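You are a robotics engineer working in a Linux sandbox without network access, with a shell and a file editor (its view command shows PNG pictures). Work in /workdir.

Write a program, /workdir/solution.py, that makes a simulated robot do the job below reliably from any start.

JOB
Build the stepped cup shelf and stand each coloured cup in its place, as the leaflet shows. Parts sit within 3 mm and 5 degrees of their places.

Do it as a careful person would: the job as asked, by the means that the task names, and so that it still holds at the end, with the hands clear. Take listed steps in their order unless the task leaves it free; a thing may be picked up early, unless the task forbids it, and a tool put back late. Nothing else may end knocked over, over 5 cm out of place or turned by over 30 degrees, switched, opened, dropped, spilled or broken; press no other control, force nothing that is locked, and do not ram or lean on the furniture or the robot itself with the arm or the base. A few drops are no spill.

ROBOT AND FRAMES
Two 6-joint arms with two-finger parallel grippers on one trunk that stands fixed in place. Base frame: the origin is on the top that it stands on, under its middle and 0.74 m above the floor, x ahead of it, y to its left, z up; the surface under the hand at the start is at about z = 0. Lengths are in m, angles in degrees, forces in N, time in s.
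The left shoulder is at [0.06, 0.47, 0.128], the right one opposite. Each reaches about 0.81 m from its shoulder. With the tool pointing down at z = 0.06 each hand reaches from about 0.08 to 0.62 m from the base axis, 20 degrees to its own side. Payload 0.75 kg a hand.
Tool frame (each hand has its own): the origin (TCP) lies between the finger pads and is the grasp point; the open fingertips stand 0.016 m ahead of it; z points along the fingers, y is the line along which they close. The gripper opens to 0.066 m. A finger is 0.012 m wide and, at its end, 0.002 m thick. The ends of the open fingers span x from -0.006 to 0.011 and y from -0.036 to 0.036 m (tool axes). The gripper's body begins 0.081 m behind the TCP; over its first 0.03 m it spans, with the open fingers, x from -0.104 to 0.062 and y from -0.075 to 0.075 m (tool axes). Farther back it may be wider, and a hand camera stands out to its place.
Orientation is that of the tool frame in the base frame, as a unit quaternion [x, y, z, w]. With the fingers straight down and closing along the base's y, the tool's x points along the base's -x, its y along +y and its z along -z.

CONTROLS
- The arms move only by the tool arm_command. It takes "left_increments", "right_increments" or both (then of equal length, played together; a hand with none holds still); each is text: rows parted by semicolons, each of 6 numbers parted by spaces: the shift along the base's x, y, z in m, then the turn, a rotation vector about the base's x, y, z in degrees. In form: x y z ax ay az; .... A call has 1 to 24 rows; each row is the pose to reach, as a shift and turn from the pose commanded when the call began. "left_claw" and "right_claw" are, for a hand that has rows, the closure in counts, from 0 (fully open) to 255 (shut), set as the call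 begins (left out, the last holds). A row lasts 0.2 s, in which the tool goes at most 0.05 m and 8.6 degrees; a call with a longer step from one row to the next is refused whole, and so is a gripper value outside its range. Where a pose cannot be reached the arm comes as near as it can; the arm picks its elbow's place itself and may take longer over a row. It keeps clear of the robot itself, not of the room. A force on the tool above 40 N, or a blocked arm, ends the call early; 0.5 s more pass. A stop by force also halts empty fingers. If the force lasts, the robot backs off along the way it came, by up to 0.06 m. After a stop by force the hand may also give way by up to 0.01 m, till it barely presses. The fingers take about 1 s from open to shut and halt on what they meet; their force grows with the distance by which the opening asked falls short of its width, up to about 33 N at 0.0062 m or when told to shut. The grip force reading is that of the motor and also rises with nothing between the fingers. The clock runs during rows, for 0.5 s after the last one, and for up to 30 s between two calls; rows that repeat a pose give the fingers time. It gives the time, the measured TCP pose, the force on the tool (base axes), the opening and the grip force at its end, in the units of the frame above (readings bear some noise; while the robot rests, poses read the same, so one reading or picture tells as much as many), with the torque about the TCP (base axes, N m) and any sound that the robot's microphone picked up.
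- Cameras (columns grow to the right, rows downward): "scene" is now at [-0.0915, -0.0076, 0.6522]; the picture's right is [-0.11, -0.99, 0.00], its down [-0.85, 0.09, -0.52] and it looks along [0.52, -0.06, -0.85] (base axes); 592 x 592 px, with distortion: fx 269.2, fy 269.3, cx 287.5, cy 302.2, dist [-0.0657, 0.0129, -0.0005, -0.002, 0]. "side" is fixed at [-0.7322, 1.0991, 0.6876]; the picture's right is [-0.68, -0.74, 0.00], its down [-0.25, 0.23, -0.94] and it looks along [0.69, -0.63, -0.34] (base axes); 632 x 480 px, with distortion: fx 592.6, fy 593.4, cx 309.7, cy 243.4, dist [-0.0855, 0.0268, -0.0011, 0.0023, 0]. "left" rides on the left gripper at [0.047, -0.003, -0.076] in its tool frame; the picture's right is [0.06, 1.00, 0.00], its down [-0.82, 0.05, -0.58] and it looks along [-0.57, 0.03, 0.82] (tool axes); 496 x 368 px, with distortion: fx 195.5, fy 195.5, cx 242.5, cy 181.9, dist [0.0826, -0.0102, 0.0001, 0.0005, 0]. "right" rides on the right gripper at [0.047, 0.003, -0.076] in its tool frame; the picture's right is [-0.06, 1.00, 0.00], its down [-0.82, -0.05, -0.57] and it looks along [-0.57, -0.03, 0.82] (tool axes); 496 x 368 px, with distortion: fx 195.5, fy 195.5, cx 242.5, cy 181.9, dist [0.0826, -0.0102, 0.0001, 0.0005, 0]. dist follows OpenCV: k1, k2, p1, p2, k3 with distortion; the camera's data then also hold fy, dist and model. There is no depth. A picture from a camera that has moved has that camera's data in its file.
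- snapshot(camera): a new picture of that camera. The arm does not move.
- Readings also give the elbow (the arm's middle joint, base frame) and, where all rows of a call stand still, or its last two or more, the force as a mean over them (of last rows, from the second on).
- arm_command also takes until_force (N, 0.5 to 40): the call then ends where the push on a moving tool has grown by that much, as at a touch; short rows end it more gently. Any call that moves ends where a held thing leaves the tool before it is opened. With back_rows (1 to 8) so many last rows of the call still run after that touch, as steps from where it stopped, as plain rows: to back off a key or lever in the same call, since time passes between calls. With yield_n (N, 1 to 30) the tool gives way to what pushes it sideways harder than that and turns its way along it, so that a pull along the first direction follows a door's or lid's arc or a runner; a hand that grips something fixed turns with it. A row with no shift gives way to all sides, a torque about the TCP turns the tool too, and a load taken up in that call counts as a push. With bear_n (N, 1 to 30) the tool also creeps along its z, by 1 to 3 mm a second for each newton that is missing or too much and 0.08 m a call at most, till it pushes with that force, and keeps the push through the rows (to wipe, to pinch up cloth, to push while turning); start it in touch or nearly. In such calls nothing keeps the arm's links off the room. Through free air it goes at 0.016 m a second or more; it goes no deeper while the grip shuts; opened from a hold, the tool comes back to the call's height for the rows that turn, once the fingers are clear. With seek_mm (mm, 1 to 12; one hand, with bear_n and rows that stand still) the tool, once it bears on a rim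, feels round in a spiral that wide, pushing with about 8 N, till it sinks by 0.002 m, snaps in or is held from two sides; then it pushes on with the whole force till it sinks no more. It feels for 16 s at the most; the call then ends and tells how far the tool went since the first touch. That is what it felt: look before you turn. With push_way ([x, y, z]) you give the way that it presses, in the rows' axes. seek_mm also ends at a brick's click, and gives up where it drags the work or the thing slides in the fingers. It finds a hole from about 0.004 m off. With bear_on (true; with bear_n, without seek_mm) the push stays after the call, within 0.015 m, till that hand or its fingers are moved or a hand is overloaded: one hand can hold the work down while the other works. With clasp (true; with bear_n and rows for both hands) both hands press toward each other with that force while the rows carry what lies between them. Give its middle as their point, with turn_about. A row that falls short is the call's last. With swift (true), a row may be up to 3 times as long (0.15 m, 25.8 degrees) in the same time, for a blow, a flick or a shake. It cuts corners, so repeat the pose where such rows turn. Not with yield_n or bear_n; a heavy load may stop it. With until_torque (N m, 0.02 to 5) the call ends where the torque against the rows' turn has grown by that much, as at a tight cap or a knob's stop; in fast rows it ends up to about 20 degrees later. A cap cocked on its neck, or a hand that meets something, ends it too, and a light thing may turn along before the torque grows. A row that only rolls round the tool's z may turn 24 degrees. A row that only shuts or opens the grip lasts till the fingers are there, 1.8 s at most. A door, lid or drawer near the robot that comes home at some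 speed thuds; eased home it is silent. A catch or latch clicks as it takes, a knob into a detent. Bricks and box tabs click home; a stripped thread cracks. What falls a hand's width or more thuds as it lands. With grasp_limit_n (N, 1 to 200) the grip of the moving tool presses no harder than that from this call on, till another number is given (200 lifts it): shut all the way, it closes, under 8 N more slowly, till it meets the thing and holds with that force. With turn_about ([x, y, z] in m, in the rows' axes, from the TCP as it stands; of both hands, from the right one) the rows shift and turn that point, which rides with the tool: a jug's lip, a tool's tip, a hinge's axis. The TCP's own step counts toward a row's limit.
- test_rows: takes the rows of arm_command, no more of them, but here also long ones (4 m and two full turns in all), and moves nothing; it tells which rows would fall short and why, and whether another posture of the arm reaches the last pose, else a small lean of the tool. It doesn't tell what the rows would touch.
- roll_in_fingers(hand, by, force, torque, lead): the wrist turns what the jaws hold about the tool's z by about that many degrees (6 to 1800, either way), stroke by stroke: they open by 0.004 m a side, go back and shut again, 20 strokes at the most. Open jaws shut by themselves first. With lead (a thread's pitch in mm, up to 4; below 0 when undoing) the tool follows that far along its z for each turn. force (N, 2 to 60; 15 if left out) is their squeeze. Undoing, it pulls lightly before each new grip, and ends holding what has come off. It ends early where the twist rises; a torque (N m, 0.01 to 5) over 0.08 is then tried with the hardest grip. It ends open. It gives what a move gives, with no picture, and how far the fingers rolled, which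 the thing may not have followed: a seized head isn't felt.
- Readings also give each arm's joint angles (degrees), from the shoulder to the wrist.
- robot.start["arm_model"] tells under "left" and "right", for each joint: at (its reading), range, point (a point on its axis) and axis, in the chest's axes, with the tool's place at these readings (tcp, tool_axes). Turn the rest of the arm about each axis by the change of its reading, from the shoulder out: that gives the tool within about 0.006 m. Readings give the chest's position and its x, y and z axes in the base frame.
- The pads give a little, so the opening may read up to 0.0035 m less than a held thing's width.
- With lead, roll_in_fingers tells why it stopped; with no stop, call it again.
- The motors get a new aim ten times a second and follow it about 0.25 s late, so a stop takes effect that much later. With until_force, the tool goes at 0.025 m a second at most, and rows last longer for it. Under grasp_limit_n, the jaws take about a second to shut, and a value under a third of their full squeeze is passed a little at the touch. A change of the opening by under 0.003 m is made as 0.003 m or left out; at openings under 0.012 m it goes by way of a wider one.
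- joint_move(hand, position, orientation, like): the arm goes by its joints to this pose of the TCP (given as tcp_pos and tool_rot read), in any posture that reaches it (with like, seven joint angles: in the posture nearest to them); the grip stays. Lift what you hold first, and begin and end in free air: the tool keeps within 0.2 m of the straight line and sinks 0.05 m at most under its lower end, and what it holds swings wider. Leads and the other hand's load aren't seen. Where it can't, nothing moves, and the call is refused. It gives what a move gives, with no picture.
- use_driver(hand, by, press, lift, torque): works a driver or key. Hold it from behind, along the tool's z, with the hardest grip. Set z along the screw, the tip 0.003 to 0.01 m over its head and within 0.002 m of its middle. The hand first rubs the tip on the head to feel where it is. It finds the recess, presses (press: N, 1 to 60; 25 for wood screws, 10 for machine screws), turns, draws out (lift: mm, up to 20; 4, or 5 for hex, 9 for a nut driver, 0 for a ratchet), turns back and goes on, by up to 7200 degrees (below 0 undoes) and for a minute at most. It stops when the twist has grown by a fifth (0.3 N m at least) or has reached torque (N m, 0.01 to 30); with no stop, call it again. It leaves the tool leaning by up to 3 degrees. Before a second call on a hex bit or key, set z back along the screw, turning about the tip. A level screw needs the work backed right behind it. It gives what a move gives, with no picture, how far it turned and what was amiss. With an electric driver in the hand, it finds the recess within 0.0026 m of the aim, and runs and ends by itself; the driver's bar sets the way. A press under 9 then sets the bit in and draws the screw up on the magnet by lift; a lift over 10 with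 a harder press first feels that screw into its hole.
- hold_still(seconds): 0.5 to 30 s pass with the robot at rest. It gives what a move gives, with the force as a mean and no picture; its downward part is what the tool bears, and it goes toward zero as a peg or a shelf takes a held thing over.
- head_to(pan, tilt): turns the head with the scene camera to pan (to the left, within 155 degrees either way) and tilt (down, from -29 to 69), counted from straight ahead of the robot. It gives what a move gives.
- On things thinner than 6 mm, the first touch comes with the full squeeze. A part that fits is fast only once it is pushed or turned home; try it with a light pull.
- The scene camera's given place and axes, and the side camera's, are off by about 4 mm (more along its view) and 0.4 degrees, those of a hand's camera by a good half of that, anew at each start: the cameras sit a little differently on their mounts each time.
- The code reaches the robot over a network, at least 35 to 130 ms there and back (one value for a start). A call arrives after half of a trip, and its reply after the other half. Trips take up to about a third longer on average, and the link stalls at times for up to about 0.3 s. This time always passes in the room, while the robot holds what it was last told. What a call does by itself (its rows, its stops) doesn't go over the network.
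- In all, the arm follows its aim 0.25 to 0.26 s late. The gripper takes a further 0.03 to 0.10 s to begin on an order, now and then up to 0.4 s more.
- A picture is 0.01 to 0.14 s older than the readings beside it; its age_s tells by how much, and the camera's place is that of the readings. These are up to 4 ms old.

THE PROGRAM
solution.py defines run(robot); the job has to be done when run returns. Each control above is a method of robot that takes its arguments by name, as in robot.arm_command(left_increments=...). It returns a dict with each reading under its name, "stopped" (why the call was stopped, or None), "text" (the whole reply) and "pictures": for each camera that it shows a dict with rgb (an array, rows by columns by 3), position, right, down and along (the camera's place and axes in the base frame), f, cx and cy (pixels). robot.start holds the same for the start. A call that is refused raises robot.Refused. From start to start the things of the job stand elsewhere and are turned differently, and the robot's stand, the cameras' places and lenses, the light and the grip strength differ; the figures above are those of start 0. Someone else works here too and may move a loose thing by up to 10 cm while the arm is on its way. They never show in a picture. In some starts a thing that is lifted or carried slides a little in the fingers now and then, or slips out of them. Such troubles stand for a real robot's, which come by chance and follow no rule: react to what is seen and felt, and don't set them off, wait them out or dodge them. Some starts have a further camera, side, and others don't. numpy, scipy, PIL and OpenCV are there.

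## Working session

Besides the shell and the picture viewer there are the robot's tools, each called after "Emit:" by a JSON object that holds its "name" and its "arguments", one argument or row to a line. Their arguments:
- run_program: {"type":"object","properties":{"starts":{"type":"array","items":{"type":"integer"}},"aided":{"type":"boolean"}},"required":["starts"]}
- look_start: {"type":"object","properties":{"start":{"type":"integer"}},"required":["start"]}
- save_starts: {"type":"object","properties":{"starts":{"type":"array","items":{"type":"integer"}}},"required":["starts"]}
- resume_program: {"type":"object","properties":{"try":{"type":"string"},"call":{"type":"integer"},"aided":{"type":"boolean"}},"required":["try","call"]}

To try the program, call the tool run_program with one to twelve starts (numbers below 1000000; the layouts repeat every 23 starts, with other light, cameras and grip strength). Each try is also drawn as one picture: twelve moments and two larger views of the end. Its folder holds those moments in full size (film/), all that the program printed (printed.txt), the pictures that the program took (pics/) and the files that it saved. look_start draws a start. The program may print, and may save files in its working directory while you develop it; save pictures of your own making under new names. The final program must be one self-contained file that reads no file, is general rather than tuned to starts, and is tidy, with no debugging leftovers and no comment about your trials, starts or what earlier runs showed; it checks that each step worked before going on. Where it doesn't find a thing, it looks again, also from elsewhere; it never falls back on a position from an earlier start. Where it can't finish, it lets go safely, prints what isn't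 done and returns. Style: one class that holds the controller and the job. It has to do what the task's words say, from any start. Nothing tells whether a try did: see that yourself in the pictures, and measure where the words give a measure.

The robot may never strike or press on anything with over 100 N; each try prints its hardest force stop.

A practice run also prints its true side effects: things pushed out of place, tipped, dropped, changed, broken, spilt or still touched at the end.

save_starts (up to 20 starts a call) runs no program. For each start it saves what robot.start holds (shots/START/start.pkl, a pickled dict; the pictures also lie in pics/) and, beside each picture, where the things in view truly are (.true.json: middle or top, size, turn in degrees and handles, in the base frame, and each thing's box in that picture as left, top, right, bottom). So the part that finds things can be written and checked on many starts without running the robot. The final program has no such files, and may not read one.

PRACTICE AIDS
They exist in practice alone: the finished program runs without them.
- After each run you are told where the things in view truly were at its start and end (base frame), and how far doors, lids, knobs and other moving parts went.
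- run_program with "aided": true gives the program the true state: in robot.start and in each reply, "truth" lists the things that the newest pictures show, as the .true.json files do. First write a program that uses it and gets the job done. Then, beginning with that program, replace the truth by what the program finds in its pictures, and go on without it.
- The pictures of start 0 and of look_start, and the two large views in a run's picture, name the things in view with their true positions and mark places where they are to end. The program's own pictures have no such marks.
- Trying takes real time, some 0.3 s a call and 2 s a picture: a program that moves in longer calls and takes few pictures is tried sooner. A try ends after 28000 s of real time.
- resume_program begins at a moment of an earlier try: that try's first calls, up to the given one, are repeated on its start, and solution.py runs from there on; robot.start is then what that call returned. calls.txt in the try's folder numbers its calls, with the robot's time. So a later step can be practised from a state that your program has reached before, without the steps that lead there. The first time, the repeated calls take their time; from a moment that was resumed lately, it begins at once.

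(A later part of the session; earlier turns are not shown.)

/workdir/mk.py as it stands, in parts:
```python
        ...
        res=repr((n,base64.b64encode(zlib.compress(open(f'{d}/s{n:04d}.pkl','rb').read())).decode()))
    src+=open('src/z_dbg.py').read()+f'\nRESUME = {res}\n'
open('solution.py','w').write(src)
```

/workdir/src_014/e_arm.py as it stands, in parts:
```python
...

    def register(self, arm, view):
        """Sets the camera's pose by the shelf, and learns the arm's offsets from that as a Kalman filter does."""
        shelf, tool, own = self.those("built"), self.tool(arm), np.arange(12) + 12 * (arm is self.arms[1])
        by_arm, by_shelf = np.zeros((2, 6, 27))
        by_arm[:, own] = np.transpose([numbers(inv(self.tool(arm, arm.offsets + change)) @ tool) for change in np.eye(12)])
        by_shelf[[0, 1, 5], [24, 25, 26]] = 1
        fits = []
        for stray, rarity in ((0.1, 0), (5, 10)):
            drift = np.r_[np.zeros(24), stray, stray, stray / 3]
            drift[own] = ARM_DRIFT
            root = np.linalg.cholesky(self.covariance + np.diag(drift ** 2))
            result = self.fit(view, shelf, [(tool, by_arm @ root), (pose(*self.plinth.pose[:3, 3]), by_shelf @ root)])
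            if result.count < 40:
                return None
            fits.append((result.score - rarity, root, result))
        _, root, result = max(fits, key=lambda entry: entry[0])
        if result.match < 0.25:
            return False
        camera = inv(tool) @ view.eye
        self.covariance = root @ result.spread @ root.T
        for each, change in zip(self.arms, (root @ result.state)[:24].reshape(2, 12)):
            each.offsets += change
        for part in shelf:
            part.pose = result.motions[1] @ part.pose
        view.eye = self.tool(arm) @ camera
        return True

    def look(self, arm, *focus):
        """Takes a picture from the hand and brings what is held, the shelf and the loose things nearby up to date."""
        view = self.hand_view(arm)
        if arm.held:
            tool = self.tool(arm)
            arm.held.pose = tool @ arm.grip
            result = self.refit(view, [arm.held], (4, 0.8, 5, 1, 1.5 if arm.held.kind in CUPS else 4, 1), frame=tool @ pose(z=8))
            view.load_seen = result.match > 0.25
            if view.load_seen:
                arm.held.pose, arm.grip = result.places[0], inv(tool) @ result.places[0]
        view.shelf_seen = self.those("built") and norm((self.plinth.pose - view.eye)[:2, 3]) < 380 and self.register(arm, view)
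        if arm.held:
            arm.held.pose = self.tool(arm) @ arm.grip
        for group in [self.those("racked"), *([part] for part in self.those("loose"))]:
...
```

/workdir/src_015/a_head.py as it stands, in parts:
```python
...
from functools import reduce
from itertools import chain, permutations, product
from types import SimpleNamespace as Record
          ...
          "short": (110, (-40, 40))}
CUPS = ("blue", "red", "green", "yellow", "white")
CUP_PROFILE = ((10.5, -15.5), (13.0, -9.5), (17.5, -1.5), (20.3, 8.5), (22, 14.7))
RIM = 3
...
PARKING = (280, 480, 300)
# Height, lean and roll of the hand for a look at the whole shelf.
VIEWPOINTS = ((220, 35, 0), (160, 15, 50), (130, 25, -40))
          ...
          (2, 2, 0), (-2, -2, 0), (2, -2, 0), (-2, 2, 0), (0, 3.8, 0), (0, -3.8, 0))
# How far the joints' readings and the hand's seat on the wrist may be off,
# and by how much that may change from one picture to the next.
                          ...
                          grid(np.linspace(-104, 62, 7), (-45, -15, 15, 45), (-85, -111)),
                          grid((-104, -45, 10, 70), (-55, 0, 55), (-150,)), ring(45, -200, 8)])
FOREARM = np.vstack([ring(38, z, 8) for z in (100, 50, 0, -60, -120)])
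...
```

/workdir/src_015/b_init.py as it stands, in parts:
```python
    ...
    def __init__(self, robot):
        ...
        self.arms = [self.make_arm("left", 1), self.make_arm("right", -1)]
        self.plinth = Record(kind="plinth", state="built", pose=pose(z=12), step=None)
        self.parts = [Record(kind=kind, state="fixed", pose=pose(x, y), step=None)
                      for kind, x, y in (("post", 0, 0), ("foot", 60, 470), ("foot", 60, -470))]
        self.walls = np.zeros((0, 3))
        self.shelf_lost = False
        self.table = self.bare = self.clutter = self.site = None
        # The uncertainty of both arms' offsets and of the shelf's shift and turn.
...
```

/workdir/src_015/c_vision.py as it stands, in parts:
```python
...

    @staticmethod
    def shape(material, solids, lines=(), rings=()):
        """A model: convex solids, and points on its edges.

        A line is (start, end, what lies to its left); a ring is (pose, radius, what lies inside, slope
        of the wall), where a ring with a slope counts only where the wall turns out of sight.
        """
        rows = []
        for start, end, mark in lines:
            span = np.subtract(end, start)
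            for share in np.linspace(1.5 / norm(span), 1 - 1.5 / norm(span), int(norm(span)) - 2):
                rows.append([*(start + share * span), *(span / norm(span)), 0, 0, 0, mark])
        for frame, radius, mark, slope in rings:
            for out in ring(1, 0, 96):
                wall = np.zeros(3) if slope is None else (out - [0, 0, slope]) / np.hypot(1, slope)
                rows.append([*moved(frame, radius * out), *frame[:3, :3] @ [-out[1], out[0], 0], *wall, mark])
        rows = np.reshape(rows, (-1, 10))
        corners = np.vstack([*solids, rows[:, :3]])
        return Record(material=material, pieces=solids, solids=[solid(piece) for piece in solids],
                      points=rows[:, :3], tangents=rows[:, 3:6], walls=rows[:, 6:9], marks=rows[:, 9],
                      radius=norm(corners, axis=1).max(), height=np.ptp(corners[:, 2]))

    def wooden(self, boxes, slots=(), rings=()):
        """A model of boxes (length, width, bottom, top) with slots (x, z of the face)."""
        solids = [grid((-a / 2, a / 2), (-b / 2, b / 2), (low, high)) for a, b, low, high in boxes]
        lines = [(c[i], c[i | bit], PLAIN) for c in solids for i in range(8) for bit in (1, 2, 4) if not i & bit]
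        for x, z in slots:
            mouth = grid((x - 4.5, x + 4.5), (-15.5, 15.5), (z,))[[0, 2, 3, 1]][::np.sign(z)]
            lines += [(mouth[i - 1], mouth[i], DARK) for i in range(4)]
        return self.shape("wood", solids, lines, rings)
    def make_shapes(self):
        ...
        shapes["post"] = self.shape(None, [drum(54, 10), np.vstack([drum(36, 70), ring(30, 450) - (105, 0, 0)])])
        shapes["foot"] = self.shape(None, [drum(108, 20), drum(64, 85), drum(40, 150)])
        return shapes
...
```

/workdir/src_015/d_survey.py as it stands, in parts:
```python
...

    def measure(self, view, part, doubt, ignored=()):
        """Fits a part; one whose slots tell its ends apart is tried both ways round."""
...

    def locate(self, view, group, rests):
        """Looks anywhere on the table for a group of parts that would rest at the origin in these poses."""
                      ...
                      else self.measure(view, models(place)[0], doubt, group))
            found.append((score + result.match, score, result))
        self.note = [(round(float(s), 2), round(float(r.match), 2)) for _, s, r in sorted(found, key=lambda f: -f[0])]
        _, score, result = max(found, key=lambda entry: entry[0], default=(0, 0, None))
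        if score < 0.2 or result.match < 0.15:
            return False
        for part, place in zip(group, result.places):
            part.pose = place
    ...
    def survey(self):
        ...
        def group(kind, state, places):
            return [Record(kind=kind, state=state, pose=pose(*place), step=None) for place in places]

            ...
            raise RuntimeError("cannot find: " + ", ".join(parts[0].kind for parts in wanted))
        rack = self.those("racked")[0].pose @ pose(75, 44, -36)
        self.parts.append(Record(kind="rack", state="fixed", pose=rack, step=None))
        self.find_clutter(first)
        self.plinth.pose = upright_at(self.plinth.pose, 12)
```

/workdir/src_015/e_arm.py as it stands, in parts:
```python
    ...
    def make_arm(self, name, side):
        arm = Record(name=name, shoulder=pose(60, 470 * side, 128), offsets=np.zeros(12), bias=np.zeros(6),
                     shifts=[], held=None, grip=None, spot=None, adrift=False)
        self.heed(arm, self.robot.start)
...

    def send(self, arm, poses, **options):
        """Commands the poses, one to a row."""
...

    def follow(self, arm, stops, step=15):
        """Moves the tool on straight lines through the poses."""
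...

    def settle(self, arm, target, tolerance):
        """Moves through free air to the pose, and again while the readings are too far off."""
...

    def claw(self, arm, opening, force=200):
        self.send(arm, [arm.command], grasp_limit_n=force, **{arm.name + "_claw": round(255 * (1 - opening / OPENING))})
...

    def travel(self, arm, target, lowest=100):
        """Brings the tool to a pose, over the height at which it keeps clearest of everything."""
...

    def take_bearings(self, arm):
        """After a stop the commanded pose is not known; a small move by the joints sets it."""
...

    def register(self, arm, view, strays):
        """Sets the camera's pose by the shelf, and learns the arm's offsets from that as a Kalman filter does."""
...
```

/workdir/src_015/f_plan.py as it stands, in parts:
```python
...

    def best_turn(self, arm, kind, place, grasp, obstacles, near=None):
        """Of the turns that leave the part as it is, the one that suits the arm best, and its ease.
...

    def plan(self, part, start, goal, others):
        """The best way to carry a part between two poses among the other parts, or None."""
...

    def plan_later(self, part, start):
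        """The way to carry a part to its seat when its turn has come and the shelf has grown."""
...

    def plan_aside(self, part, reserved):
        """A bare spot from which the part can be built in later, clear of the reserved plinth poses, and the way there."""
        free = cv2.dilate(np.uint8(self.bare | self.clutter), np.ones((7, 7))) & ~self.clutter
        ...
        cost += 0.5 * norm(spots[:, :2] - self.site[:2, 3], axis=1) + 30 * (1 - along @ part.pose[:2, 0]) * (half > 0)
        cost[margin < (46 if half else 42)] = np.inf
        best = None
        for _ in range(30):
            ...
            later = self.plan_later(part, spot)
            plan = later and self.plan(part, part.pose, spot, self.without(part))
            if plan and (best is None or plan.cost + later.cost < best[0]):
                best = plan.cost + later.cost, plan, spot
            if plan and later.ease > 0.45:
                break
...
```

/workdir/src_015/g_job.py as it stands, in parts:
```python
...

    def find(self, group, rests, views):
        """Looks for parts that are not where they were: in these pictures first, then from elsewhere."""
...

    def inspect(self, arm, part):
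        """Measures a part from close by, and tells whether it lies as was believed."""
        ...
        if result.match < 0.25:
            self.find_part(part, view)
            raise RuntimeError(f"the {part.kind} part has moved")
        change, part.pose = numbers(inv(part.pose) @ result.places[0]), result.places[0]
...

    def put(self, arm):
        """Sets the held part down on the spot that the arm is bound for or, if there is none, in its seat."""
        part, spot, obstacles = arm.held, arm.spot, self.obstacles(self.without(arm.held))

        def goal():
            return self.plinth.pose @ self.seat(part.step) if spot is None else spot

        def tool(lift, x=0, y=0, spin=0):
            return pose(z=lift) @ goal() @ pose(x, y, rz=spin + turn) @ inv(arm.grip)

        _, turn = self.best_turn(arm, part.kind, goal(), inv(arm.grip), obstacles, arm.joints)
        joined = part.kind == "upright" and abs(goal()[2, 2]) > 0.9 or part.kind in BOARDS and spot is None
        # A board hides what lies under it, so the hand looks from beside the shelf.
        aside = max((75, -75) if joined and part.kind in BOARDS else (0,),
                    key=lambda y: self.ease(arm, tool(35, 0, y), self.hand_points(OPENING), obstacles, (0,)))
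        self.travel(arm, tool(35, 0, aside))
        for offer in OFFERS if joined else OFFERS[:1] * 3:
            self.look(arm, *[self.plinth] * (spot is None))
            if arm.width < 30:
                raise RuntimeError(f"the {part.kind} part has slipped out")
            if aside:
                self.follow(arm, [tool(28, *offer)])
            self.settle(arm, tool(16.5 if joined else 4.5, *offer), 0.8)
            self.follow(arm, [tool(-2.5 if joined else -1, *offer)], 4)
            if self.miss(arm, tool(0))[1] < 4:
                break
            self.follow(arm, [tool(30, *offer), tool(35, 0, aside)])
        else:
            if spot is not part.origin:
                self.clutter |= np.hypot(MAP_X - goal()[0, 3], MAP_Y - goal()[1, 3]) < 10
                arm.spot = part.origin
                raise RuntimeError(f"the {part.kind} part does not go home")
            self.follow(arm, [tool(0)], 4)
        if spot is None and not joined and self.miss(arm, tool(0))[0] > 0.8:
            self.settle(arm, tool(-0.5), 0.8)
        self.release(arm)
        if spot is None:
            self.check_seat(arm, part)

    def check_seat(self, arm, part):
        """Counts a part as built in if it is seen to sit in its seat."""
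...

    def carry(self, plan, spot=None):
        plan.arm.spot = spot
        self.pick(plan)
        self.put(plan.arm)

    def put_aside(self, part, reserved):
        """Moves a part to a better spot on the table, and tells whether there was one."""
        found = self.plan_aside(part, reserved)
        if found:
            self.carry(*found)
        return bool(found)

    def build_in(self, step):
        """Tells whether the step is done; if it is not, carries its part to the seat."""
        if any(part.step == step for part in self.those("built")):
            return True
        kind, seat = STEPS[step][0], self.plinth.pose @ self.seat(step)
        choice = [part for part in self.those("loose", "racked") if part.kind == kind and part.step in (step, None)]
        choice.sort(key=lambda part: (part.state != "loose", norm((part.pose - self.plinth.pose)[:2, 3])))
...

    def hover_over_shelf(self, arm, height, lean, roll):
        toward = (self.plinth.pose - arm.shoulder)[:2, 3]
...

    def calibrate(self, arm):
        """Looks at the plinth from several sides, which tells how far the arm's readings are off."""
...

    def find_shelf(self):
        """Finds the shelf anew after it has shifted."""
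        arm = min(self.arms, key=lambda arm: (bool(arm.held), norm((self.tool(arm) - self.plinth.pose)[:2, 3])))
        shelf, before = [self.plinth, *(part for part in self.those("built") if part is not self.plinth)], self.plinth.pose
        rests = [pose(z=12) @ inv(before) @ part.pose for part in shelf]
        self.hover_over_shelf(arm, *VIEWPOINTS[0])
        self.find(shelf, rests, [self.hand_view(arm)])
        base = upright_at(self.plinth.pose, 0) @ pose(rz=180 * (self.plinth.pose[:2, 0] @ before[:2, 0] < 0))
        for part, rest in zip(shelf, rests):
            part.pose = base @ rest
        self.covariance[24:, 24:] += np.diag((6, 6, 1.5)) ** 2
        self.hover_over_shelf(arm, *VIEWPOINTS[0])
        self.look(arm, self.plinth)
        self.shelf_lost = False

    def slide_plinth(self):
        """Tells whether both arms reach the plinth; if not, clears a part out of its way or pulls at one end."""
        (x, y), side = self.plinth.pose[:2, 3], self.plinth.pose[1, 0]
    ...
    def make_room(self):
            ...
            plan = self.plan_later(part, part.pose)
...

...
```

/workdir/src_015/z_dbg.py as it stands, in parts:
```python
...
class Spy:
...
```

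```bash
cd /workdir; cat > /tmp/e1.py <<'E'
from ed import *
# ---- constants
sub('a_head.py','CUPS = ("blue", "red", "green", "yellow", "white")\n',
'''# The cups, with the shares of red, green and blue in their colours.
CUPS = {"blue": (0.08, 0.26, 0.66), "red": (0.82, 0.09, 0.08), "green": (0.21, 0.53, 0.26),
        "yellow": (0.55, 0.41, 0.04), "white": (0.34, 0.35, 0.31)}
''')
swap('a_head.py','# Height, lean and roll','# How far the joints','''# Distance, lean and roll of the hand for a look at the whole shelf, and where the fingers leave the view free.
VIEWPOINTS = ((330, 20, 0), (240, 10, 50), (210, 20, -40))
SIGHT = np.array([-0.26, 0, 0.97])
# Shifts and turns with which a part is offered to its joint, one after another.
OFFERS = ((0, 0, 0), (0, 0, 0), (1.5, 0, 0), (-1.5, 0, 0), (0, 1.5, 0), (0, -1.5, 0), (0, 0, 0.6), (0, 0, -0.6),
          (1.7, 1.7, 0), (-1.7, -1.7, 0), (1.7, -1.7, 0), (-1.7, 1.7, 0), (3, 0, 0), (-3, 0, 0), (0, 3, 0), (0, -3, 0))
''')
sub('a_head.py','''grid((-104, -45, 10, 70), (-55, 0, 55), (-150,)), ring(45, -200, 8)])''',
'''grid((64,), (-21, 21), (-64,)), grid((77,), (-21, 21), (-83,)),
                          grid((-104, -45, 10, 70), (-55, 0, 55), (-150,)), ring(45, -200, 8)])''')
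sub('b_init.py','''        self.plinth = Record(kind="plinth", state="built", pose=pose(z=12), step=None)
        self.parts = [Record(kind=kind, state="fixed", pose=pose(x, y), step=None)
''','''        self.plinth = self.make_part("plinth", "built", pose(z=12))
        self.parts = [self.make_part(kind, "fixed", pose(x, y))
''')
sub('b_init.py','''        self.shelf_lost = False
''','''        self.shelf_lost = self.shelf_sure = False
        self.permits = {}
''')
sub('c_vision.py','''    @staticmethod
    def shape(material''','''    @staticmethod
    def make_part(kind, state, place):
        """A thing on the table; its state is fixed, racked, loose, held or built."""
        return Record(kind=kind, state=state, pose=place, step=None, origin=None, failures=[])

    @staticmethod
    def shape(material''')
sub('c_vision.py','[drum(108, 20), drum(64, 85), drum(40, 150)]','[drum(108, 20), drum(70, 90), drum(48, 150)]')
# ---- survey
swap('d_survey.py','    def measure(','    def locate(','''    def colour(self, view, place):
        """The colour of the cup that stands at this pose."""
        pixels = self.project(view, moved(place, np.vstack([ring(6, 14), ring(12, 14)])))[None]
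        shown = self.sample(view.image, pixels)[self.sample(view.free, pixels) > 0]
        shares = np.median(shown, 0) if len(shown) else np.ones(3)
        return min(CUPS, key=lambda name: norm(shares / (shares.sum() + 1e-6) - CUPS[name]))

    def measure(self, view, part, doubt, ignored=()):
        """Fits a part; a cup has to have its colour, and what has slots to tell its ends apart is tried both ways round."""
        def slots(result):
            edge = result.edge
            return edge.votes[edge.dark].sum() - 0.3 * edge.weight[edge.dark].sum() if edge else 0

        turns = (0, 180) if part.kind in ("plinth", "long", "medium") else (0,)
        results = [self.refit(view, [Record(kind=part.kind, pose=part.pose @ pose(rz=turn))], doubt, [part, *ignored])
                   for turn in turns]
        self.note2 = [(round(float(r.score), 1), round(float(slots(r)), 1), round(float(r.match), 2)) for r in results]
        result = max(results, key=lambda result: result.score + 2 * slots(result))
        if part.kind in CUPS and result.match and self.colour(view, result.places[0]) != part.kind:
            result.match = 0
        return result

''')
sub('d_survey.py','''            found.append((score + result.match, score, result))
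''','''            if result.match > 0.15 and score > 0.2 and not any(norm((other.pose - result.places[0])[:3, 3]) < 25
                                                               for other in self.without(*group)):
                found.append((score + result.match, score, result))
''')
sub('d_survey.py','''        _, score, result = max(found, key=lambda entry: entry[0], default=(0, 0, None))
        if score < 0.2 or result.match < 0.15:
            return False
''','''        merit, _, result = max(found, key=lambda entry: entry[0], default=(0, 0, None))
        if merit < 0.55:
            return False
''')
sub('d_survey.py','[Record(kind=kind, state=state, pose=pose(*place), step=None) for place in places]','[self.make_part(kind, state, pose(*place)) for place in places]')
sub('d_survey.py','''        rack = self.those("racked")[0].pose @ pose(75, 44, -36)
        self.parts.append(Record(kind="rack", state="fixed", pose=rack, step=None))
''','''        self.parts.append(self.make_part("rack", "fixed", self.those("racked")[0].pose @ pose(75, 44, -36)))
''')
# ---- arm
sub('e_arm.py','shifts=[], held=None, grip=None, spot=None, adrift=False)','shifts=[], held=None, grip=None, spot=None, adrift=False, aim=np.zeros(3))')
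swap('e_arm.py','    def send(','    def follow(','''    @staticmethod
    def rows(arm, poses):
        """The argument that commands the poses, one to a row."""
        rows = [np.r_[(aim - arm.command)[:3, 3] / 1000, numbers(aim @ inv(arm.command))[3:]] for aim in poses]
        return {arm.name + "_increments": "; ".join(" ".join(f"{number:.5f}" for number in row) for row in rows)}

    def send(self, arm, poses, **options):
        for first in range(0, len(poses), 24):
            batch = poses[first:first + 24]
            reply = self.robot.arm_command(**self.rows(arm, batch), **options)
            self.heed(arm, reply)
            arm.command = batch[-1]
            if reply["stopped"] or "out of reach" in reply["text"]:
                arm.command, arm.adrift = self.frames(arm, arm.joints)[-1], True
                raise RuntimeError(f"the {arm.name} arm has stopped short: {reply['stopped'] or 'out of reach'}")

    def drive(self, arm, path):
        """Runs the arm through joint readings, commanding as much more as weight and friction take."""
        poses, push, path = [arm.command], np.zeros(6), np.clip(path, *JOINT_RANGE)
        for before, joints in zip([arm.joints, *path], path):
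            push = np.clip(push + 4 * (joints - before), -FRICTION, FRICTION)
            aim = self.frames(arm, joints - self.sag(arm, joints) + arm.bias + push)[-1]
            poses += between(poses[-1], aim, 45, 8)
        self.send(arm, poses[1:])
        if norm((self.frames(arm, arm.joints)[-1] - self.frames(arm, path[-1])[-1])[:3, 3]) > 28:
            arm.adrift = True
            raise RuntimeError(f"the {arm.name} arm is held up")

''')
swap('e_arm.py','    def settle(','    def claw(','''    def settle(self, arm, target, tolerance, depth=2.0):
        """Moves through free air to the pose, and again while the readings are too far off, sideways or in height."""
        blocked = 0
        for attempt in range(10):
            self.follow(arm, [target])
            aside, above = self.miss(arm, target)
            if max(aside / tolerance, abs(above) / depth) < 1 + 0.25 * max(attempt - 4, 0):
                return
            blocked = blocked + 1 if above > 5 else 0
            if blocked > 2:
                break
            if blocked < 2:
                arm.bias = np.clip(arm.bias + 0.3 * np.clip(self.solve(arm, target) - arm.joints, -1, 1), -1, 1)
        if blocked or aside > 4:
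            raise RuntimeError(f"the {arm.name} hand does not get to its place")

''')
swap('e_arm.py','    def travel(','    def take_bearings(','''    def way(self, arm, target, height):
        """The joint readings on the way to a pose: up to a height, across and down."""
        stops = [arm.joints, self.raised(arm, self.tool(arm), height), self.raised(arm, target, height), self.solve(arm, target)]
        path = [joints for a, b in zip(stops, stops[1:])
                for joints in np.linspace(a, b, 2 + int(norm((b - a) / (3, 3, 3.3, 5, 5, 5))))[1:]]
        return path[:-1] + [(path[-2] + path[-1]) / 2, path[-1]]

    def permitted(self, arm, tool):
        """Whether the robot lets the tool come this near to its own shoulder, with a margin."""
        inward, key = (arm.shoulder - tool)[:2, 3], (arm.name, *self.solve(arm, tool).round())
        if norm(inward) < 290 and key not in self.permits:
            path = np.array(self.way(arm, pose(*6 * inward / norm(inward)) @ tool, 200))
            poses = [self.frames(arm, joints)[-1] for joints in path[np.linspace(0, len(path) - 1, 24).astype(int)]]
            self.permits[key] = "robot's body" not in self.robot.test_rows(**self.rows(arm, poses))["text"]
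        return self.permits.get(key, True)

    def travel(self, arm, target, lowest=100):
        """Brings the tool to a pose, over the height at which it keeps clearest of everything."""
        if arm.adrift:
            self.take_bearings(arm)
        if not np.allclose(target, self.parking(arm)):
            self.park(self.arms[arm is self.arms[0]])
        points = self.hand_points(arm.width, arm.held and arm.held.kind, arm.grip)
        obstacles, ways = self.obstacles(self.without(arm.held)), []
        for height in range(lowest, 400, 35):
            path = self.way(arm, target, height)
            room = np.array([self.clearance(arm, joints, points, obstacles) for joints in path])
            ways.append(((np.maximum(30 - room, 0) ** 3).sum() / 100 + len(path), room.min(), path))
            if room.min() > 30:
                break
        _, self.note3, path = min(ways, key=lambda way: way[0])
        self.drive(arm, path)

''')
swap('e_arm.py','    def register(',None,'''    def register(self, arm, view):
        """Sets the camera's pose by the shelf, and learns the arm's offsets from that as a Kalman filter does."""
        shelf, tool, own = self.those("built"), self.tool(arm), np.arange(12) + 12 * (arm is self.arms[1])
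        by_arm, by_shelf = np.zeros((2, 6, 27))
        by_arm[:, own] = np.transpose([numbers(inv(self.tool(arm, arm.offsets + change)) @ tool) for change in np.eye(12)])
        by_shelf[[0, 1, 5], [24, 25, 26]] = 1
        drift = np.r_[np.zeros(24), 0.1, 0.1, 0.03]
        drift[own] = ARM_DRIFT
        root = np.linalg.cholesky(self.covariance + np.diag(drift ** 2))
        result = self.fit(view, shelf, [(tool, by_arm @ root), (pose(*self.plinth.pose[:3, 3]), by_shelf @ root)])
        if result.count < 40 or result.match < 0.25:
            return False
        camera = inv(tool) @ view.eye
        self.covariance = root @ result.spread @ root.T
        for each, change in zip(self.arms, (root @ result.state)[:24].reshape(2, 12)):
            each.offsets += change
        for part in shelf:
            part.pose = result.motions[1] @ part.pose
        view.eye = self.tool(arm) @ camera
        return True

    def doubt_shelf(self, shift):
        """Allows for the shelf having shifted by about so much."""
        self.covariance[24:, 24:] += np.diag((shift, shift, shift / 3.5)) ** 2

    def see_grip(self, arm, view):
        """Measures how the held part sits in the fingers, in which it may have turned or slid down."""
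        tool, part, best = self.tool(arm), arm.held, 0.17
        believed, doubt = tool @ arm.grip, np.array((4, 0.8, 5, 1, 1.5 if part.kind in CUPS else 4, 1))
        for drop, scale in ((0, 1), (0, 2.5), (8, 1.5), (16, 1.5), (24, 1.5)):
            model = Record(kind=part.kind, pose=pose(z=-drop) @ believed)
            result = self.refit(view, [model], doubt * scale, [part], tool @ pose(z=8))
            if result.match > best + 0.08:
                best, arm.grip = result.match, inv(tool) @ result.places[0]
            if best > 0.45:
                break
        part.pose = tool @ arm.grip

    def look(self, arm, *focus):
        """Takes a picture from the hand and brings what is held, the shelf and the loose things nearby up to date.

        The parts in focus are left to the caller, but for the plinth: that has to be seen.
        """
        view = self.hand_view(arm)
        if arm.held:
            self.see_grip(arm, view)
        wanted = any(part is self.plinth for part in focus)
        near = self.site is not None and not self.shelf_lost and norm((self.plinth.pose - view.eye)[:2, 3]) < 380
        view.shelf_seen = (wanted or near) and self.register(arm, view)
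        if wanted and not view.shelf_seen and not self.shelf_sure:
            self.shelf_lost = True
            raise RuntimeError("the shelf is not where it was")
        if arm.held:
            arm.held.pose = self.tool(arm) @ arm.grip
        for group in [self.those("racked"), *([part] for part in self.those("loose"))]:
            if any(norm((part.pose - view.eye)[:3, 3]) < 330 for part in group) and all(part is not group[0] for part in focus):
                result = self.refit(view, group, (6, 6, 1.5, 0.7, 0.7, 2))
                if result.count > 25 and result.match > 0.35:
                    for part, place in zip(group, result.places):
                        part.pose = place
        return view

''')
# ---- planning
swap('f_plan.py','    @staticmethod\n    def grasps(','    def best_turn(','''    @staticmethod
    def grasps(kind, shifts):
        """Poses of the tool in a part's frame, closing across its width, each with its lean and its shift along the part."""
        height = 2 if kind in CUPS else 4.5 if kind in BOARDS else 8
        leans, rolls = range(-30 if kind in BOARDS else 0, 41, 10), (0, 180) if kind in ("long", "medium") else (0,)
        return [(lean, shift, pose(shift, 0, height, rz=roll) @ pose(ry=180 - lean) @ pose(-2.5, 0, -8))
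                for lean, roll, shift in product(leans, rolls, shifts)]

''')
swap('f_plan.py','    def plan(self','    def plan_later(','''    def plan(self, part, start, goal, others, shifts=(0,)):
        """The best way to carry a part between two poses among the other parts, or None.

        A hand that leans far sees little of what lies under it, and a grasp that has failed is avoided.
        """
        obstacles, plans = self.obstacles(others), []
        for arm, (lean, shift, grasp) in product(self.arms, self.grasps(part.kind, shifts)):
            taking, turn = self.best_turn(arm, part.kind, start, grasp, obstacles)
            putting, end_turn = self.best_turn(arm, part.kind, goal, grasp, obstacles) if taking > 0 else (0, 0)
            cost = np.exp(-3 * taking) + np.exp(-3 * putting) + 0.003 * abs(lean - 10) + 0.012 * max(lean - 15, 0)
            cost += abs(shift) / 200 + 0.12 * part.failures.count((arm.name, lean))
            if putting > 0:
                plans.append(Record(arm=arm, part=part, grasp=grasp, turn=turn, ease=min(taking, putting), lean=lean, cost=cost,
                                    tools=(start @ pose(rz=turn) @ grasp, goal @ pose(rz=end_turn) @ grasp)))
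        plans.sort(key=lambda plan: plan.cost)
        return next((plan for plan in plans if all(self.permitted(plan.arm, tool) for tool in plan.tools)), None)

''')
sub('f_plan.py','''    def plan_aside(self, part, reserved):
        """A bare spot from which the part can be built in later, clear of the reserved plinth poses, and the way there."""''',
'''    def plan_aside(self, part, reserved, limit):
        """A bare spot clear of the reserved plinth poses, from which building in costs under the limit, and the way there."""''')
sub('f_plan.py','''        cost[margin < (46 if half else 42)] = np.inf
''','''        cost[(margin < (46 if half else 42)) | (norm(np.abs(spots[:, :2]) - self.arms[0].shoulder[:2, 3], axis=1) < 250)] = np.inf
''')
sub('f_plan.py','''            plan = later and self.plan(part, part.pose, spot, self.without(part))
''','''            shifts = {0, half // 2, -half // 2}
            plan = later and later.cost < limit and self.plan(part, part.pose, spot, self.without(part), shifts)
''')
sub('f_plan.py','if plan and later.ease > 0.45:','if plan and later.cost < (0.4 if part.kind in CUPS else 0.3):')
# ---- job
swap('g_job.py','    def find(self','    def inspect(','''    def find(self, group, rests):
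        """Looks for parts that are not where they were, from one place after another."""
        if not any(self.locate(view, group, rests) for view in self.overviews()):
            raise RuntimeError(f"the {group[0].kind} part is nowhere to be seen")

    def find_part(self, part):
        part.state = "loose"
        self.find([part], [pose(z=6, ry=90) if part.kind == "upright" else pose(z=self.shapes[part.kind].height / 2)])

''')
sub('g_job.py','''            self.find_part(part, view)
            raise''','''            self.find_part(part)
            raise''')
swap('g_job.py','    def put(self','    def carry(','''    def put(self, arm):
        """Sets the held part down on the spot that the arm is bound for or, if there is none, in its seat."""
        part, spot, obstacles = arm.held, arm.spot, self.obstacles(self.without(arm.held))
        joined = part.kind == "upright" and (spot is None or abs(spot[2, 2]) > 0.9) or part.kind in BOARDS and spot is None

        def goal():
            return pose(*arm.aim * (not joined)) @ self.plinth.pose @ self.seat(part.step) if spot is None else spot

        def tool(lift, x=0, y=0, spin=0):
            return pose(z=lift) @ goal() @ pose(x, y, rz=spin + turn) @ inv(arm.grip)

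        def height():
            return self.miss(arm, tool(0))[1]

        _, turn = self.best_turn(arm, part.kind, goal(), inv(arm.grip), obstacles, arm.joints)
        # A board hides what lies under it, so the hand looks from beside the shelf.
        aside = max((75, -75) if joined and part.kind in BOARDS else (0,),
                    key=lambda y: self.ease(arm, tool(38, 0, y), self.hand_points(OPENING), obstacles, (0,)))
        self.travel(arm, tool(38, 0, aside))
        for offer in OFFERS if joined else OFFERS[:1]:
            if arm.width < 30:
                raise RuntimeError(f"the {part.kind} part has slipped out")
            self.look(arm, *[self.plinth] * (spot is None))
            if spot is not part.origin and self.slack(self.solve(arm, tool(0))) < -1:
                break
            if not joined:
                self.settle(arm, tool(1.5), 0.6 if spot is None else 2, 1.3)
                return self.let_go(arm)
            if aside:
                self.follow(arm, [tool(28, *offer)])
            # The first push is a light one, so that a tenon that misses its slot does no harm.
            self.settle(arm, tool(15.5, *offer), 0.8)
            self.follow(arm, [tool(3, *offer)], 4)
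            if height() < 9:
                self.follow(arm, [tool(-2.5, *offer)], 4)
            if height() < 4:
                return self.let_go(arm)
            self.doubt_shelf(0.4)
            self.follow(arm, [tool(30, *offer), tool(38, 0, aside)])
        arm.spot = part.origin
        raise RuntimeError(f"the {part.kind} part does not go home")

    def let_go(self, arm):
        """Releases a part that has been set down; in its seat it counts as built in if it is seen to sit there."""
        part = arm.held
        self.release(arm)
        if arm.spot is not None:
            return
        for shift in ((0, 0, 0), (0, 40, 25), (0, -80, 0)):
            if any(shift):
                self.follow(arm, [pose(*self.plinth.pose[:3, :3] @ shift) @ self.tool(arm)])
            result = self.refit(self.look(arm, part), [part], (2, 2, 2, 1, 1, 0) if part.kind in CUPS else (2, 2, 3, 2, 2, 2))
            if result.match > 0.25:
                break
        else:
            return self.find_part(part)
        part.pose, seat = result.places[0], self.plinth.pose @ self.seat(part.step)
        error, tilt = (part.pose - seat)[:3, 3], norm(part.pose[:2, 2])
        self.note5 = (inv(seat) @ part.pose)[:3, 3], np.degrees(part.pose[:2, 2])
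        if part.kind in CUPS and norm(error[:2]) < 4:
            arm.aim[:2] -= 0.35 * error[:2]
        if norm(error[:2]) < (1.6 if part.kind in CUPS else 4) and -6 < error[2] < 4 and tilt < 0.07:
            part.pose, part.state = seat, "built"

''')
swap('g_job.py','    def carry(','    def build_in(','''    def carry(self, plan, spot=None):
        plan.arm.spot = spot
        plan.part.failures.append((plan.arm.name, plan.lean))
        self.pick(plan)
        self.put(plan.arm)
        plan.part.failures.pop()

    def put_aside(self, part, reserved, limit=np.inf):
        """Moves a part to a better spot on the table, and tells whether there was one."""
        found = self.plan_aside(part, reserved, limit)
        if found:
            self.carry(*found)
        return bool(found)

''')
sub('g_job.py','if part.kind == kind and part.step in (step, None)]','if part.kind == kind and (kind == "upright" or part.step == step)]')
swap('g_job.py','    def hover_over_shelf(','    def calibrate(','''    def hover_over_shelf(self, arm, distance, lean, roll):
        toward = (self.plinth.pose - arm.shoulder)[:2, 3]
        top, azimuth = max(part.pose[2, 3] for part in self.those("built")), np.degrees(np.arctan2(toward[1], toward[0]))
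        tool = pose(*self.plinth.pose[:2, 3], 0.7 * top, rz=azimuth) @ pose(ry=180 - lean - max(norm(toward) - 600, 0) / 12)
        tool = tool @ pose(rz=roll) @ pose(*-arm.mount[:3, 3] - distance * SIGHT)
        self.travel(arm, self.frames(arm, self.raised(arm, tool, 0) + arm.offsets[:6])[-1], 205)

''')
swap('g_job.py','    def find_shelf(','    def slide_plinth(','''    def find_shelf(self):
        """Finds the shelf anew after it has shifted: near where it was, or else anywhere."""
        arm = min(self.arms, key=lambda arm: (bool(arm.held), norm((self.tool(arm) - self.plinth.pose)[:2, 3])))
        self.doubt_shelf(5)
        self.hover_over_shelf(arm, *VIEWPOINTS[0])
        if not self.register(arm, self.hand_view(arm)):
            shelf, before = [self.plinth, *(part for part in self.those("built") if part is not self.plinth)], self.plinth.pose
            rests = [pose(z=12) @ inv(before) @ part.pose for part in shelf]
            self.find(shelf, rests)
            base = upright_at(self.plinth.pose, 0) @ pose(rz=180 * (self.plinth.pose[:2, 0] @ before[:2, 0] < 0))
            for part, rest in zip(shelf, rests):
                part.pose = base @ rest
            self.hover_over_shelf(arm, *VIEWPOINTS[0])
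            self.look(arm, self.plinth)
        self.shelf_lost, self.shelf_sure = False, True

''')
sub('g_job.py','''            if not plan or plan.ease < 0.3 and norm((part.pose - self.site)[:2, 3]) < 250:
                if self.put_aside(part, [self.site]):
                    return False
''','''            cost = plan.cost if plan else np.inf
            if cost > (0.5 if part.kind in CUPS else 0.4) and self.put_aside(part, [self.site], cost - 0.12):
                return False
''')
sub('g_job.py','self.find_part(part, self.hand_view(arm))','self.find_part(part)')
sub('g_job.py','''                if trouble:
                    self.recover()
''','''                self.shelf_sure = False
                if trouble:
                    self.recover()
''')
sub('a_head.py','from itertools import chain, permutations, product','from itertools import permutations, product')
# debug
sub('z_dbg.py','''    def check_seat(self, arm, part, *a):
        self.note5 = None
        super().check_seat(arm, part, *a)
        log(''','''    def let_go(self, arm):
        self.note5, part = None, arm.held
        super().let_go(arm)
        if arm.spot is None: log(''')
sub('z_dbg.py','''            elif name == "arm_command" and any(w in r["text"] for w in ("short", "commanded", "reach", "sound", "thud")): log("TEXT", r["text"][:400].replace("\\n", " | "))''',
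'''            elif name in ("arm_command", "test_rows"):
                for line in r["text"].split("\\n"):
                    if any(w in line for w in ("short", "commanded", "reach", "sound", "thud")) and (name == "arm_command" or "body" in line): log("TEXT", name, line[:200])''')
sub('z_dbg.py','''        super().settle(arm, target, *a)
        log("  settle", SPY.n - n, np.array(self.miss(arm, target)))''','''        try:
            super().settle(arm, target, *a)
        finally:
            log("  settle", SPY.n - n, np.array(self.miss(arm, target)))''')
sub('z_dbg.py','"ease %.2f" % plan.ease,','"ease %.2f cost %.2f" % (plan.ease, plan.cost),')
E
python3 /tmp/e1.py 2>&1 || (cp /tmp/e1.py e1.py; python3 e1.py; rm e1.py); python3 -c "import dev"; sed -i 's/Record(kind=k,pose=p,state=.fixed.,step=None)/B.make_part(k,"fixed",p)/; s/B.plinth=Record(kind=.plinth.,state=.built.,pose=pose(z=12),step=None)/B.plinth=B.make_part("plinth","built",pose(z=12))/' t11.py; export OMP_NUM_THREADS=1 OPENBLAS_NUM_THREADS=1; (python3 t11.py $(seq 0 11) > /tmp/a.txt &  python3 t11.py $(seq 12 22) > /tmp/b.txt; wait); cat /tmp/a.txt /tmp/b.txt | cut -c1-220
```

```text
0 |le 47/78 41/79 |pl 86/54 e11 |lo 79/60 65/32 e9 |up 69/41 e13 |me 77/52 77/52 e12 |sh 85/70 |bl 69/56 e12 |re 62/41 e14 |gr 65/49 e12 |ye 67/35 e12 |wh 66/37 59/43 e14 |wh 59/43 10s
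1 |le 49/80 |pl 87/63 e6 |lo 81/65 74/22 e8 |up 62/44 e8 |me 86/68 e8 |sh 77/47 |bl 53/44 e10 |re 57/45 e5 |gr 62/46 e6 |ye 64/39 e6 |wh 66/48 59/43 e5 |wh 59/43 30/16 8s
2 |le 47/81 |pl 84/61 e4 |lo 79/62 69/34 e11 |up 70/44 e5 |me 79/53 e6 |sh 84/66 |bl 66/49 e6 |re 54/48 e6 |gr 65/48 e6 |ye 63/46 e7 |wh 67/56 59/46 e7 |wh 59/46 9s
3 |le 52/77 |pl 85/61 52/18 e5 |lo 81/61 70/17 e10 |up 71/37 e6 |me 81/59 e10 |sh 83/67 |bl 69/57 e5 |re 60/48 e3 |gr 59/49 e4 |ye 60/44 e1 |wh 59/46 59/42 e10 |wh 59/42 9s
4 |le 47/78 |pl 83/58 83/58 e6 |lo 71/56 72/36 e17 |up 64/37 e6 |me 80/54 79/50 e9 |sh 85/57 |bl 58/47 e5 |re 55/51 e4 |gr 52/40 e6 |ye 43/30 e12 |wh 60/42 55/34 e5 |wh 55/34 12s
5 |le 48/80 |pl 89/62 e12 |lo 81/67 69/23 e14 |up 64/44 e11 |me 79/40 e15 |sh 80/36 |bl 66/51 e11 |re 55/42 e11 |gr 62/49 e10 |ye 61/47 e10 |wh 62/46 61/43 e10 |wh 61/43 9s
6 |le 52/79 |pl 87/64 e3 |lo 85/64 76/29 e13 |up 61/49 e2 |me 85/53 e16 |sh 84/60 |bl 62/46 e2 |re 53/48 e3 |gr 59/37 e7 |ye 64/44 e2 |wh 69/43 63/47 |wh 63/47 e2 10s
7 |le 48/80 |pl 83/60 e2 |lo 84/66 84/66 e7 |up 62/43 e5 |me 73/48 74/44 e5 |sh 78/57 |bl 62/55 e5 |re 59/54 e2 |gr 63/53 e4 |ye 63/36 e5 |wh 73/42 65/42 |wh 65/42 e5 10s
8 |le 52/81 |pl 85/60 58/16 e1 |lo 87/70 87/69 e7 |up 70/40 e1 |me 85/54 85/51 e5 |sh 85/58 |bl 55/45 e1 |re 59/46 e2 |gr 57/47 e2 |ye 63/41 e4 |wh 63/50 58/50 e1 |wh 58/50 10s
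9 |le 48/80 |pl 89/65 e2 |lo 81/65 70/26 e6 |up 67/45 e3 |me 80/50 80/50 e4 |sh 82/48 |bl 58/34 e4 |re 60/40 e2 |gr 65/51 e1 |ye 65/44 e1 |wh 65/40 56/47 e2 |wh 56/47 9s
10 |le 38/79 36/79 |pl 88/48 79/33 e4 |lo 81/58 75/45 e20 |up 67/46 e2 |me 85/47 84/47 e16 |sh 85/45 |bl 56/42 e5 |re 47/38 e3 |gr 76/50 e5 |ye 62/55 e7 |wh 61/54 63/46 |wh 63/46 e3 11s
11 |le 48/77 |pl 82/57 81/57 e4 |lo 79/63 72/16 e12 |up 63/39 e6 |me 80/60 80/57 e8 |sh 85/62 |bl 54/38 e7 |re 55/42 e1 |gr 61/48 e3 |ye 59/41 e2 |wh 64/45 70/35 e3 |wh 70/35 10s
12 |le 46/78 |pl 86/58 e9 |lo 82/58 e8 |up 64/39 e8 |me 59/68 59/67 e15 |sh 80/40 |bl 59/53 e9 |re 57/42 e9 |gr 66/50 e9 |ye 59/37 e8 |wh 57/42 61/34 |wh 61/34 52/17 e15 10s
13 |le 54/78 |pl 85/50 e7 |lo 79/60 64/28 e9 |up 73/41 e11 |me 76/54 76/50 e12 |sh 81/36 |bl 53/45 e12 |re 57/50 e6 |gr 66/49 e6 |ye 57/39 e6 |wh 68/43 57/37 e6 |wh 57/37 11s
14 |le 51/79 |pl 85/60 e3 |lo 84/59 85/57 e6 |up 61/36 e6 |me 80/61 81/57 e4 |sh 78/59 |bl 63/48 e3 |re 57/52 e1 |gr 58/43 e5 |ye 65/44 e3 |wh 65/40 62/41 e4 |wh 62/41 10s
15 |le 53/78 |pl 86/59 e5 |lo 71/50 71/49 e9 |up 64/37 e8 |me 78/65 e11 |sh 84/58 |bl 61/49 e7 |re 58/55 e6 |gr 66/50 e7 |ye 64/45 e4 |wh 60/39 50/34 e8 |wh 50/34 10s
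16 |le 49/80 |pl 80/50 73/49 e3 |lo 84/63 70/34 e9 |up 59/35 e4 |me 80/55 80/54 e21 |sh 82/29 |bl 56/45 e5 |re 51/45 e4 |gr 61/48 e3 |ye 61/36 e7 |wh 60/41 57/41 e3 |wh 57/41 11s
17 |le 52/78 |pl 86/58 86/57 e7 |lo 84/63 73/15 e13 |up 69/38 e12 |me 82/44 e9 |sh 84/51 |bl 68/50 e8 |re 56/40 e9 |gr 64/38 e11 |ye 64/36 e7 |wh 58/40 58/36 e15 |wh 58/36 9s
18 |le 50/80 |pl 88/64 50/18 e5 |lo 77/66 77/52 e7 |up 66/43 e8 |me 77/62 77/62 e5 |sh 81/41 |bl 62/51 e10 |re 56/43 e8 |gr 65/51 e3 |ye 64/41 e4 |wh 70/47 70/40 e6 |wh 70/40 11s
19 |le 51/79 |pl 85/52 54/18 e4 |lo 84/64 68/23 e9 |up 70/36 e5 |me 77/56 e10 |sh 82/49 |bl 53/44 e9 |re 59/43 e4 |gr 66/48 e5 |ye 55/41 e2 |wh 55/33 50/28 e12 |wh 50/28 9s
20 |le 50/80 |pl 86/62 85/62 e2 |lo 85/67 70/23 e6 |up 69/43 e2 |me 80/67 e5 |sh 85/56 |bl 70/59 e2 |re 61/42 e5 |gr 61/41 e2 |ye 61/39 e5 |wh 61/42 57/33 |wh 57/33 e1 9s
21 |le 50/79 |pl 83/59 e10 |lo 80/57 69/28 e16 |up 68/37 e10 |me 77/56 77/57 e15 |sh 81/63 |bl 59/45 e7 |re 56/46 e12 |gr 55/52 e12 |ye 62/34 e14 |wh 60/45 58/35 |wh 58/35 e6 10s
22 |le 47/79 |pl 84/62 e8 |lo 85/63 69/29 e8 |up 65/43 e10 |me 77/49 67/31 e10 |sh 77/44 |bl 61/50 e8 |re 57/49 e8 |gr 66/55 e7 |ye 64/49 e6 |wh 59/47 61/41 |wh 61/41 57/17 e12 9s
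```

```bash
cd /workdir; cat > e1.py <<'E'
from ed import *
sub('d_survey.py','result.match > 0.15 and score > 0.2 and not any(norm((other.pose - result.places[0])[:3, 3]) < 25\n                                                               for other in self.without(*group)):',
 'result.match > 0.2 and all(norm((other.pose - result.places[0])[:3, 3]) > 25 for other in self.without(*group)):')
sub('d_survey.py','merit < 0.55','merit < 0.6')
sub('e_arm.py','adrift=False, aim','setbacks=0, adrift=False, aim')
sub('g_job.py','        plan.arm.spot = spot\n','        plan.arm.spot, plan.arm.setbacks = spot, 0\n')
sub('g_job.py','''            if arm.held:
                self.put(arm)
''','''            if arm.held:
                arm.setbacks += 1
                if arm.setbacks > 2:
                    if arm.spot is not None:
                        self.clutter |= np.hypot(MAP_X - arm.spot[0, 3], MAP_Y - arm.spot[1, 3]) < 10
                    arm.spot = arm.held.origin
                self.put(arm)
''')
E
python3 e1.py; cat > t12.py <<'E'
# offline dry run of the planners on the surveyed layouts
from dev import *
def load(s):
    B=ShelfBuilder(Record(start=survey(s)[0])); B.__dict__.update(pickle.load(open(f'v/w{s}.pkl','rb'))); return B
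if __name__=='__main__':
  for s in map(int,sys.argv[1:]):
    t0=time.time(); B=load(s); B.assign(); out=f'{s}:'; tests=[]
    B.robot.test_rows=lambda **k:(tests.append(0),{'text':''})[1]
    def carry(plan,spot=None):
        global out
        part=plan.part
        if spot is not None:
            out+=f' {part.kind[:3]}>{plan.arm.name[0]}{plan.lean}({spot[0,3]:.0f},{spot[1,3]:.0f})'+(f'!{plan.ease:.1f}' if plan.ease<0.35 else ''); part.pose=spot
        else:
            out+=f' {part.kind[0]}{plan.arm.name[0].upper()}{plan.lean}'+(f'!{plan.ease:.1f}' if plan.ease<0.35 else '')
            part.pose=B.plinth.pose@B.seat(part.step); part.state='built'
    def drag(path,arm,pinch,n):
        global out
        B.plinth.pose=path[n-1]; out+=f' S{arm.name[0]}{n}'
    B.carry=carry; B.drag=drag; B.travel=lambda *a:0; B.look=lambda *a:0
    try:
        for i in range(12):
            if B.slide_plinth(): break
        B.site=B.plinth.pose; out+=f' [{B.site[0,3]:.0f},{B.site[1,3]:.0f}]'
        for i in range(8):
            if B.make_room(): break
        out+=' |'
        for k in range(len(STEPS)):
            for i in range(3):
                if B.build_in(k): break
    except RuntimeError as e: out+=' FAIL '+str(e)
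    print(out,'T%d %.0fs'%(len(tests),time.time()-t0),flush=True)
E
export OMP_NUM_THREADS=1 OPENBLAS_NUM_THREADS=1; python3 -c "import dev"; (timeout 550 python3 t12.py $(seq 0 11) > /tmp/a.txt 2>&1 &  timeout 550 python3 t12.py $(seq 12 22) > /tmp/b.txt 2>&1; wait); cat /tmp/a.txt /tmp/b.txt | sed -E 's/ u[LR](0|10|20)\b//g' | cut -c1-260
```

```text
0: blu>l20(20,120) whi>l10(220,260) Sr13 [200,30] gre>l10(320,100) | wL0 bL0 lR10 gL0 yL0 mR-20 rL10 sR-30 wL0 T4 11s
1: lon>r10(120,-180) whi>l10(80,100) Sl13 [200,30] | wL0 bL10 lR10 gL10 yL0 mR10 rL20 sR-30 wL0 T4 10s
2: sho>l10(60,180) blu>l10(220,260) yel>r10(60,-120) Sl13 [180,30] whi>l40(-20,140) | wL0 bL0 lR0 gL0 yR10 mR10 rL10 sL10 wL0 T25 23s
3: sho>r10(80,-140) blu>l10(20,120) Sr13 [200,30] | wL0 bL0 lR10 gL10 yL10 mR-20 rL10 sL20 wL0 T7 14s
4: blu>l10(240,260) red>l10(80,100) whi>l10(80,200) Sl13 [200,30] | wL0 bL0 lR0 gL10 yR10 mR-20 rL10 sR-30 wL0 T6 12s
5: blu>l10(40,120) Sl13 [160,50] whi>l0(40,220) | wL0 bL0 lR10 gL0 yL0 mR10!0.3 rL0 sR10 wL10 T11 18s
6: yel>l10(220,260) whi>l10(40,160) Sr13 [180,30] gre>l40(380,20) | wL0 bL0 lR10 gL0 yL10 mR-30 rL10 sR30 wL0 T6 14s
7: lon>r10(100,-220) red>l10(40,180) whi>l10(260,220) whi>l10(-20,220) Sl13 [160,30] | wL0 bL0 lR10 gL0 yL0 mR10 rL10 sR30 wL0 T9 15s
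8: lon>r10(40,-200) yel>l10(20,140) Sl13 [200,50] red>l10(320,100) | wL0 bL20 lR10 gL0 yL0 mR10!0.3 rL0 sR-30 wL20 T5 13s
9: Sl13 [180,30] | wL0 bL0 lR-30 gL0 yL0 mR-30 rL10 sR30 wL0 T3 7s
10: gre>r10(80,-100) yel>r10(60,-180) whi>l10(80,100) Sl13 [200,30] | wL0 bL0 lR-20 gR10 yR10 mR10 rR10 sR-30 wL0 T3 13s
11: gre>l10(60,180) yel>l10(340,40) Sl13 [180,50] whi>l30(-20,180) | wL0 bL0 lR10 gL0 yL0 mR10!0.3 rL0 sR10 wL10 T17 25s
12: yel>l10(40,120) Sl13 [160,50] red>l10(280,200) | wL0 bR0 lR10 gL0 yL0 mR10!0.3 rL0 sR10 wL10 T16 16s
13: gre>l10(380,80) Sr13 [160,50] whi>l30(40,120) | wL0 bL0 lR10 gL0 yL0 mR10!0.3 rL0 sR10 wL10 T11 14s
14: sho>l10(40,120) Sl13 [200,30] | wL0 bL0 lR10 gL10 yL0 mR-20 rL10 sL10 wL0 T3 8s
15: red>l10(80,100) gre>l10(80,200) yel>r10(240,-180) Sl13 [200,50] lon>r-20(360,40) | wL0 bL0 lL10 gL0 yR0 mR10!0.3 rL10 sR20 wL20 T12 18s
16: Sr13 [200,50] med>r10(380,-120) | wL0 bR10 lR10 gL0 yL0 mR10!0.3 rL0 sR20 wL20 T10 13s
17: blu>l10(80,100) Sr13 [200,30] whi>l40(440,180)!0.2 | wL0 bL0 lR0 gL0 yL0 mR10 rL10 sR-30 wL0 T3 12s
18: whi>l10(40,120) Sr13 [180,30] | wL0 bL0 lR-30 gR0 yL0 mR-30 rL10 sR-30 wL10 T5 10s
19: sho>r10(80,-160) Sl13 [160,50] med>r10(380,-80) gre>l10(280,100) | wL0 bL10 lR10 gL0 yL0 mL-30 rL0 sR10 wL10 T7 14s
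20: lon>r10(120,-200) blu>l10(60,120) yel>l10(60,220) Sl13 [180,30] | wL0 bL0 lR0 gL10 yL0 mR10 rL10 sR30 wL0 T6 11s
21: sho>l10(80,140) whi>l10(160,240) Sr13 [200,30] | wL0 bL0 lR10 gR10 yL0 mR-20 rL10 sL10 wL0 T6 9s
22: lon>r10(100,-220) gre>l10(60,120) yel>l10(0,180) Sl13 [180,30] red>l10(300,160) | wL0 bL0 lR10 gL0 yL0 mR10 rL10 sR30 wL0 T5 12s
```

```bash
cd /workdir; python3 mk.py
```

```text
(no output)
```

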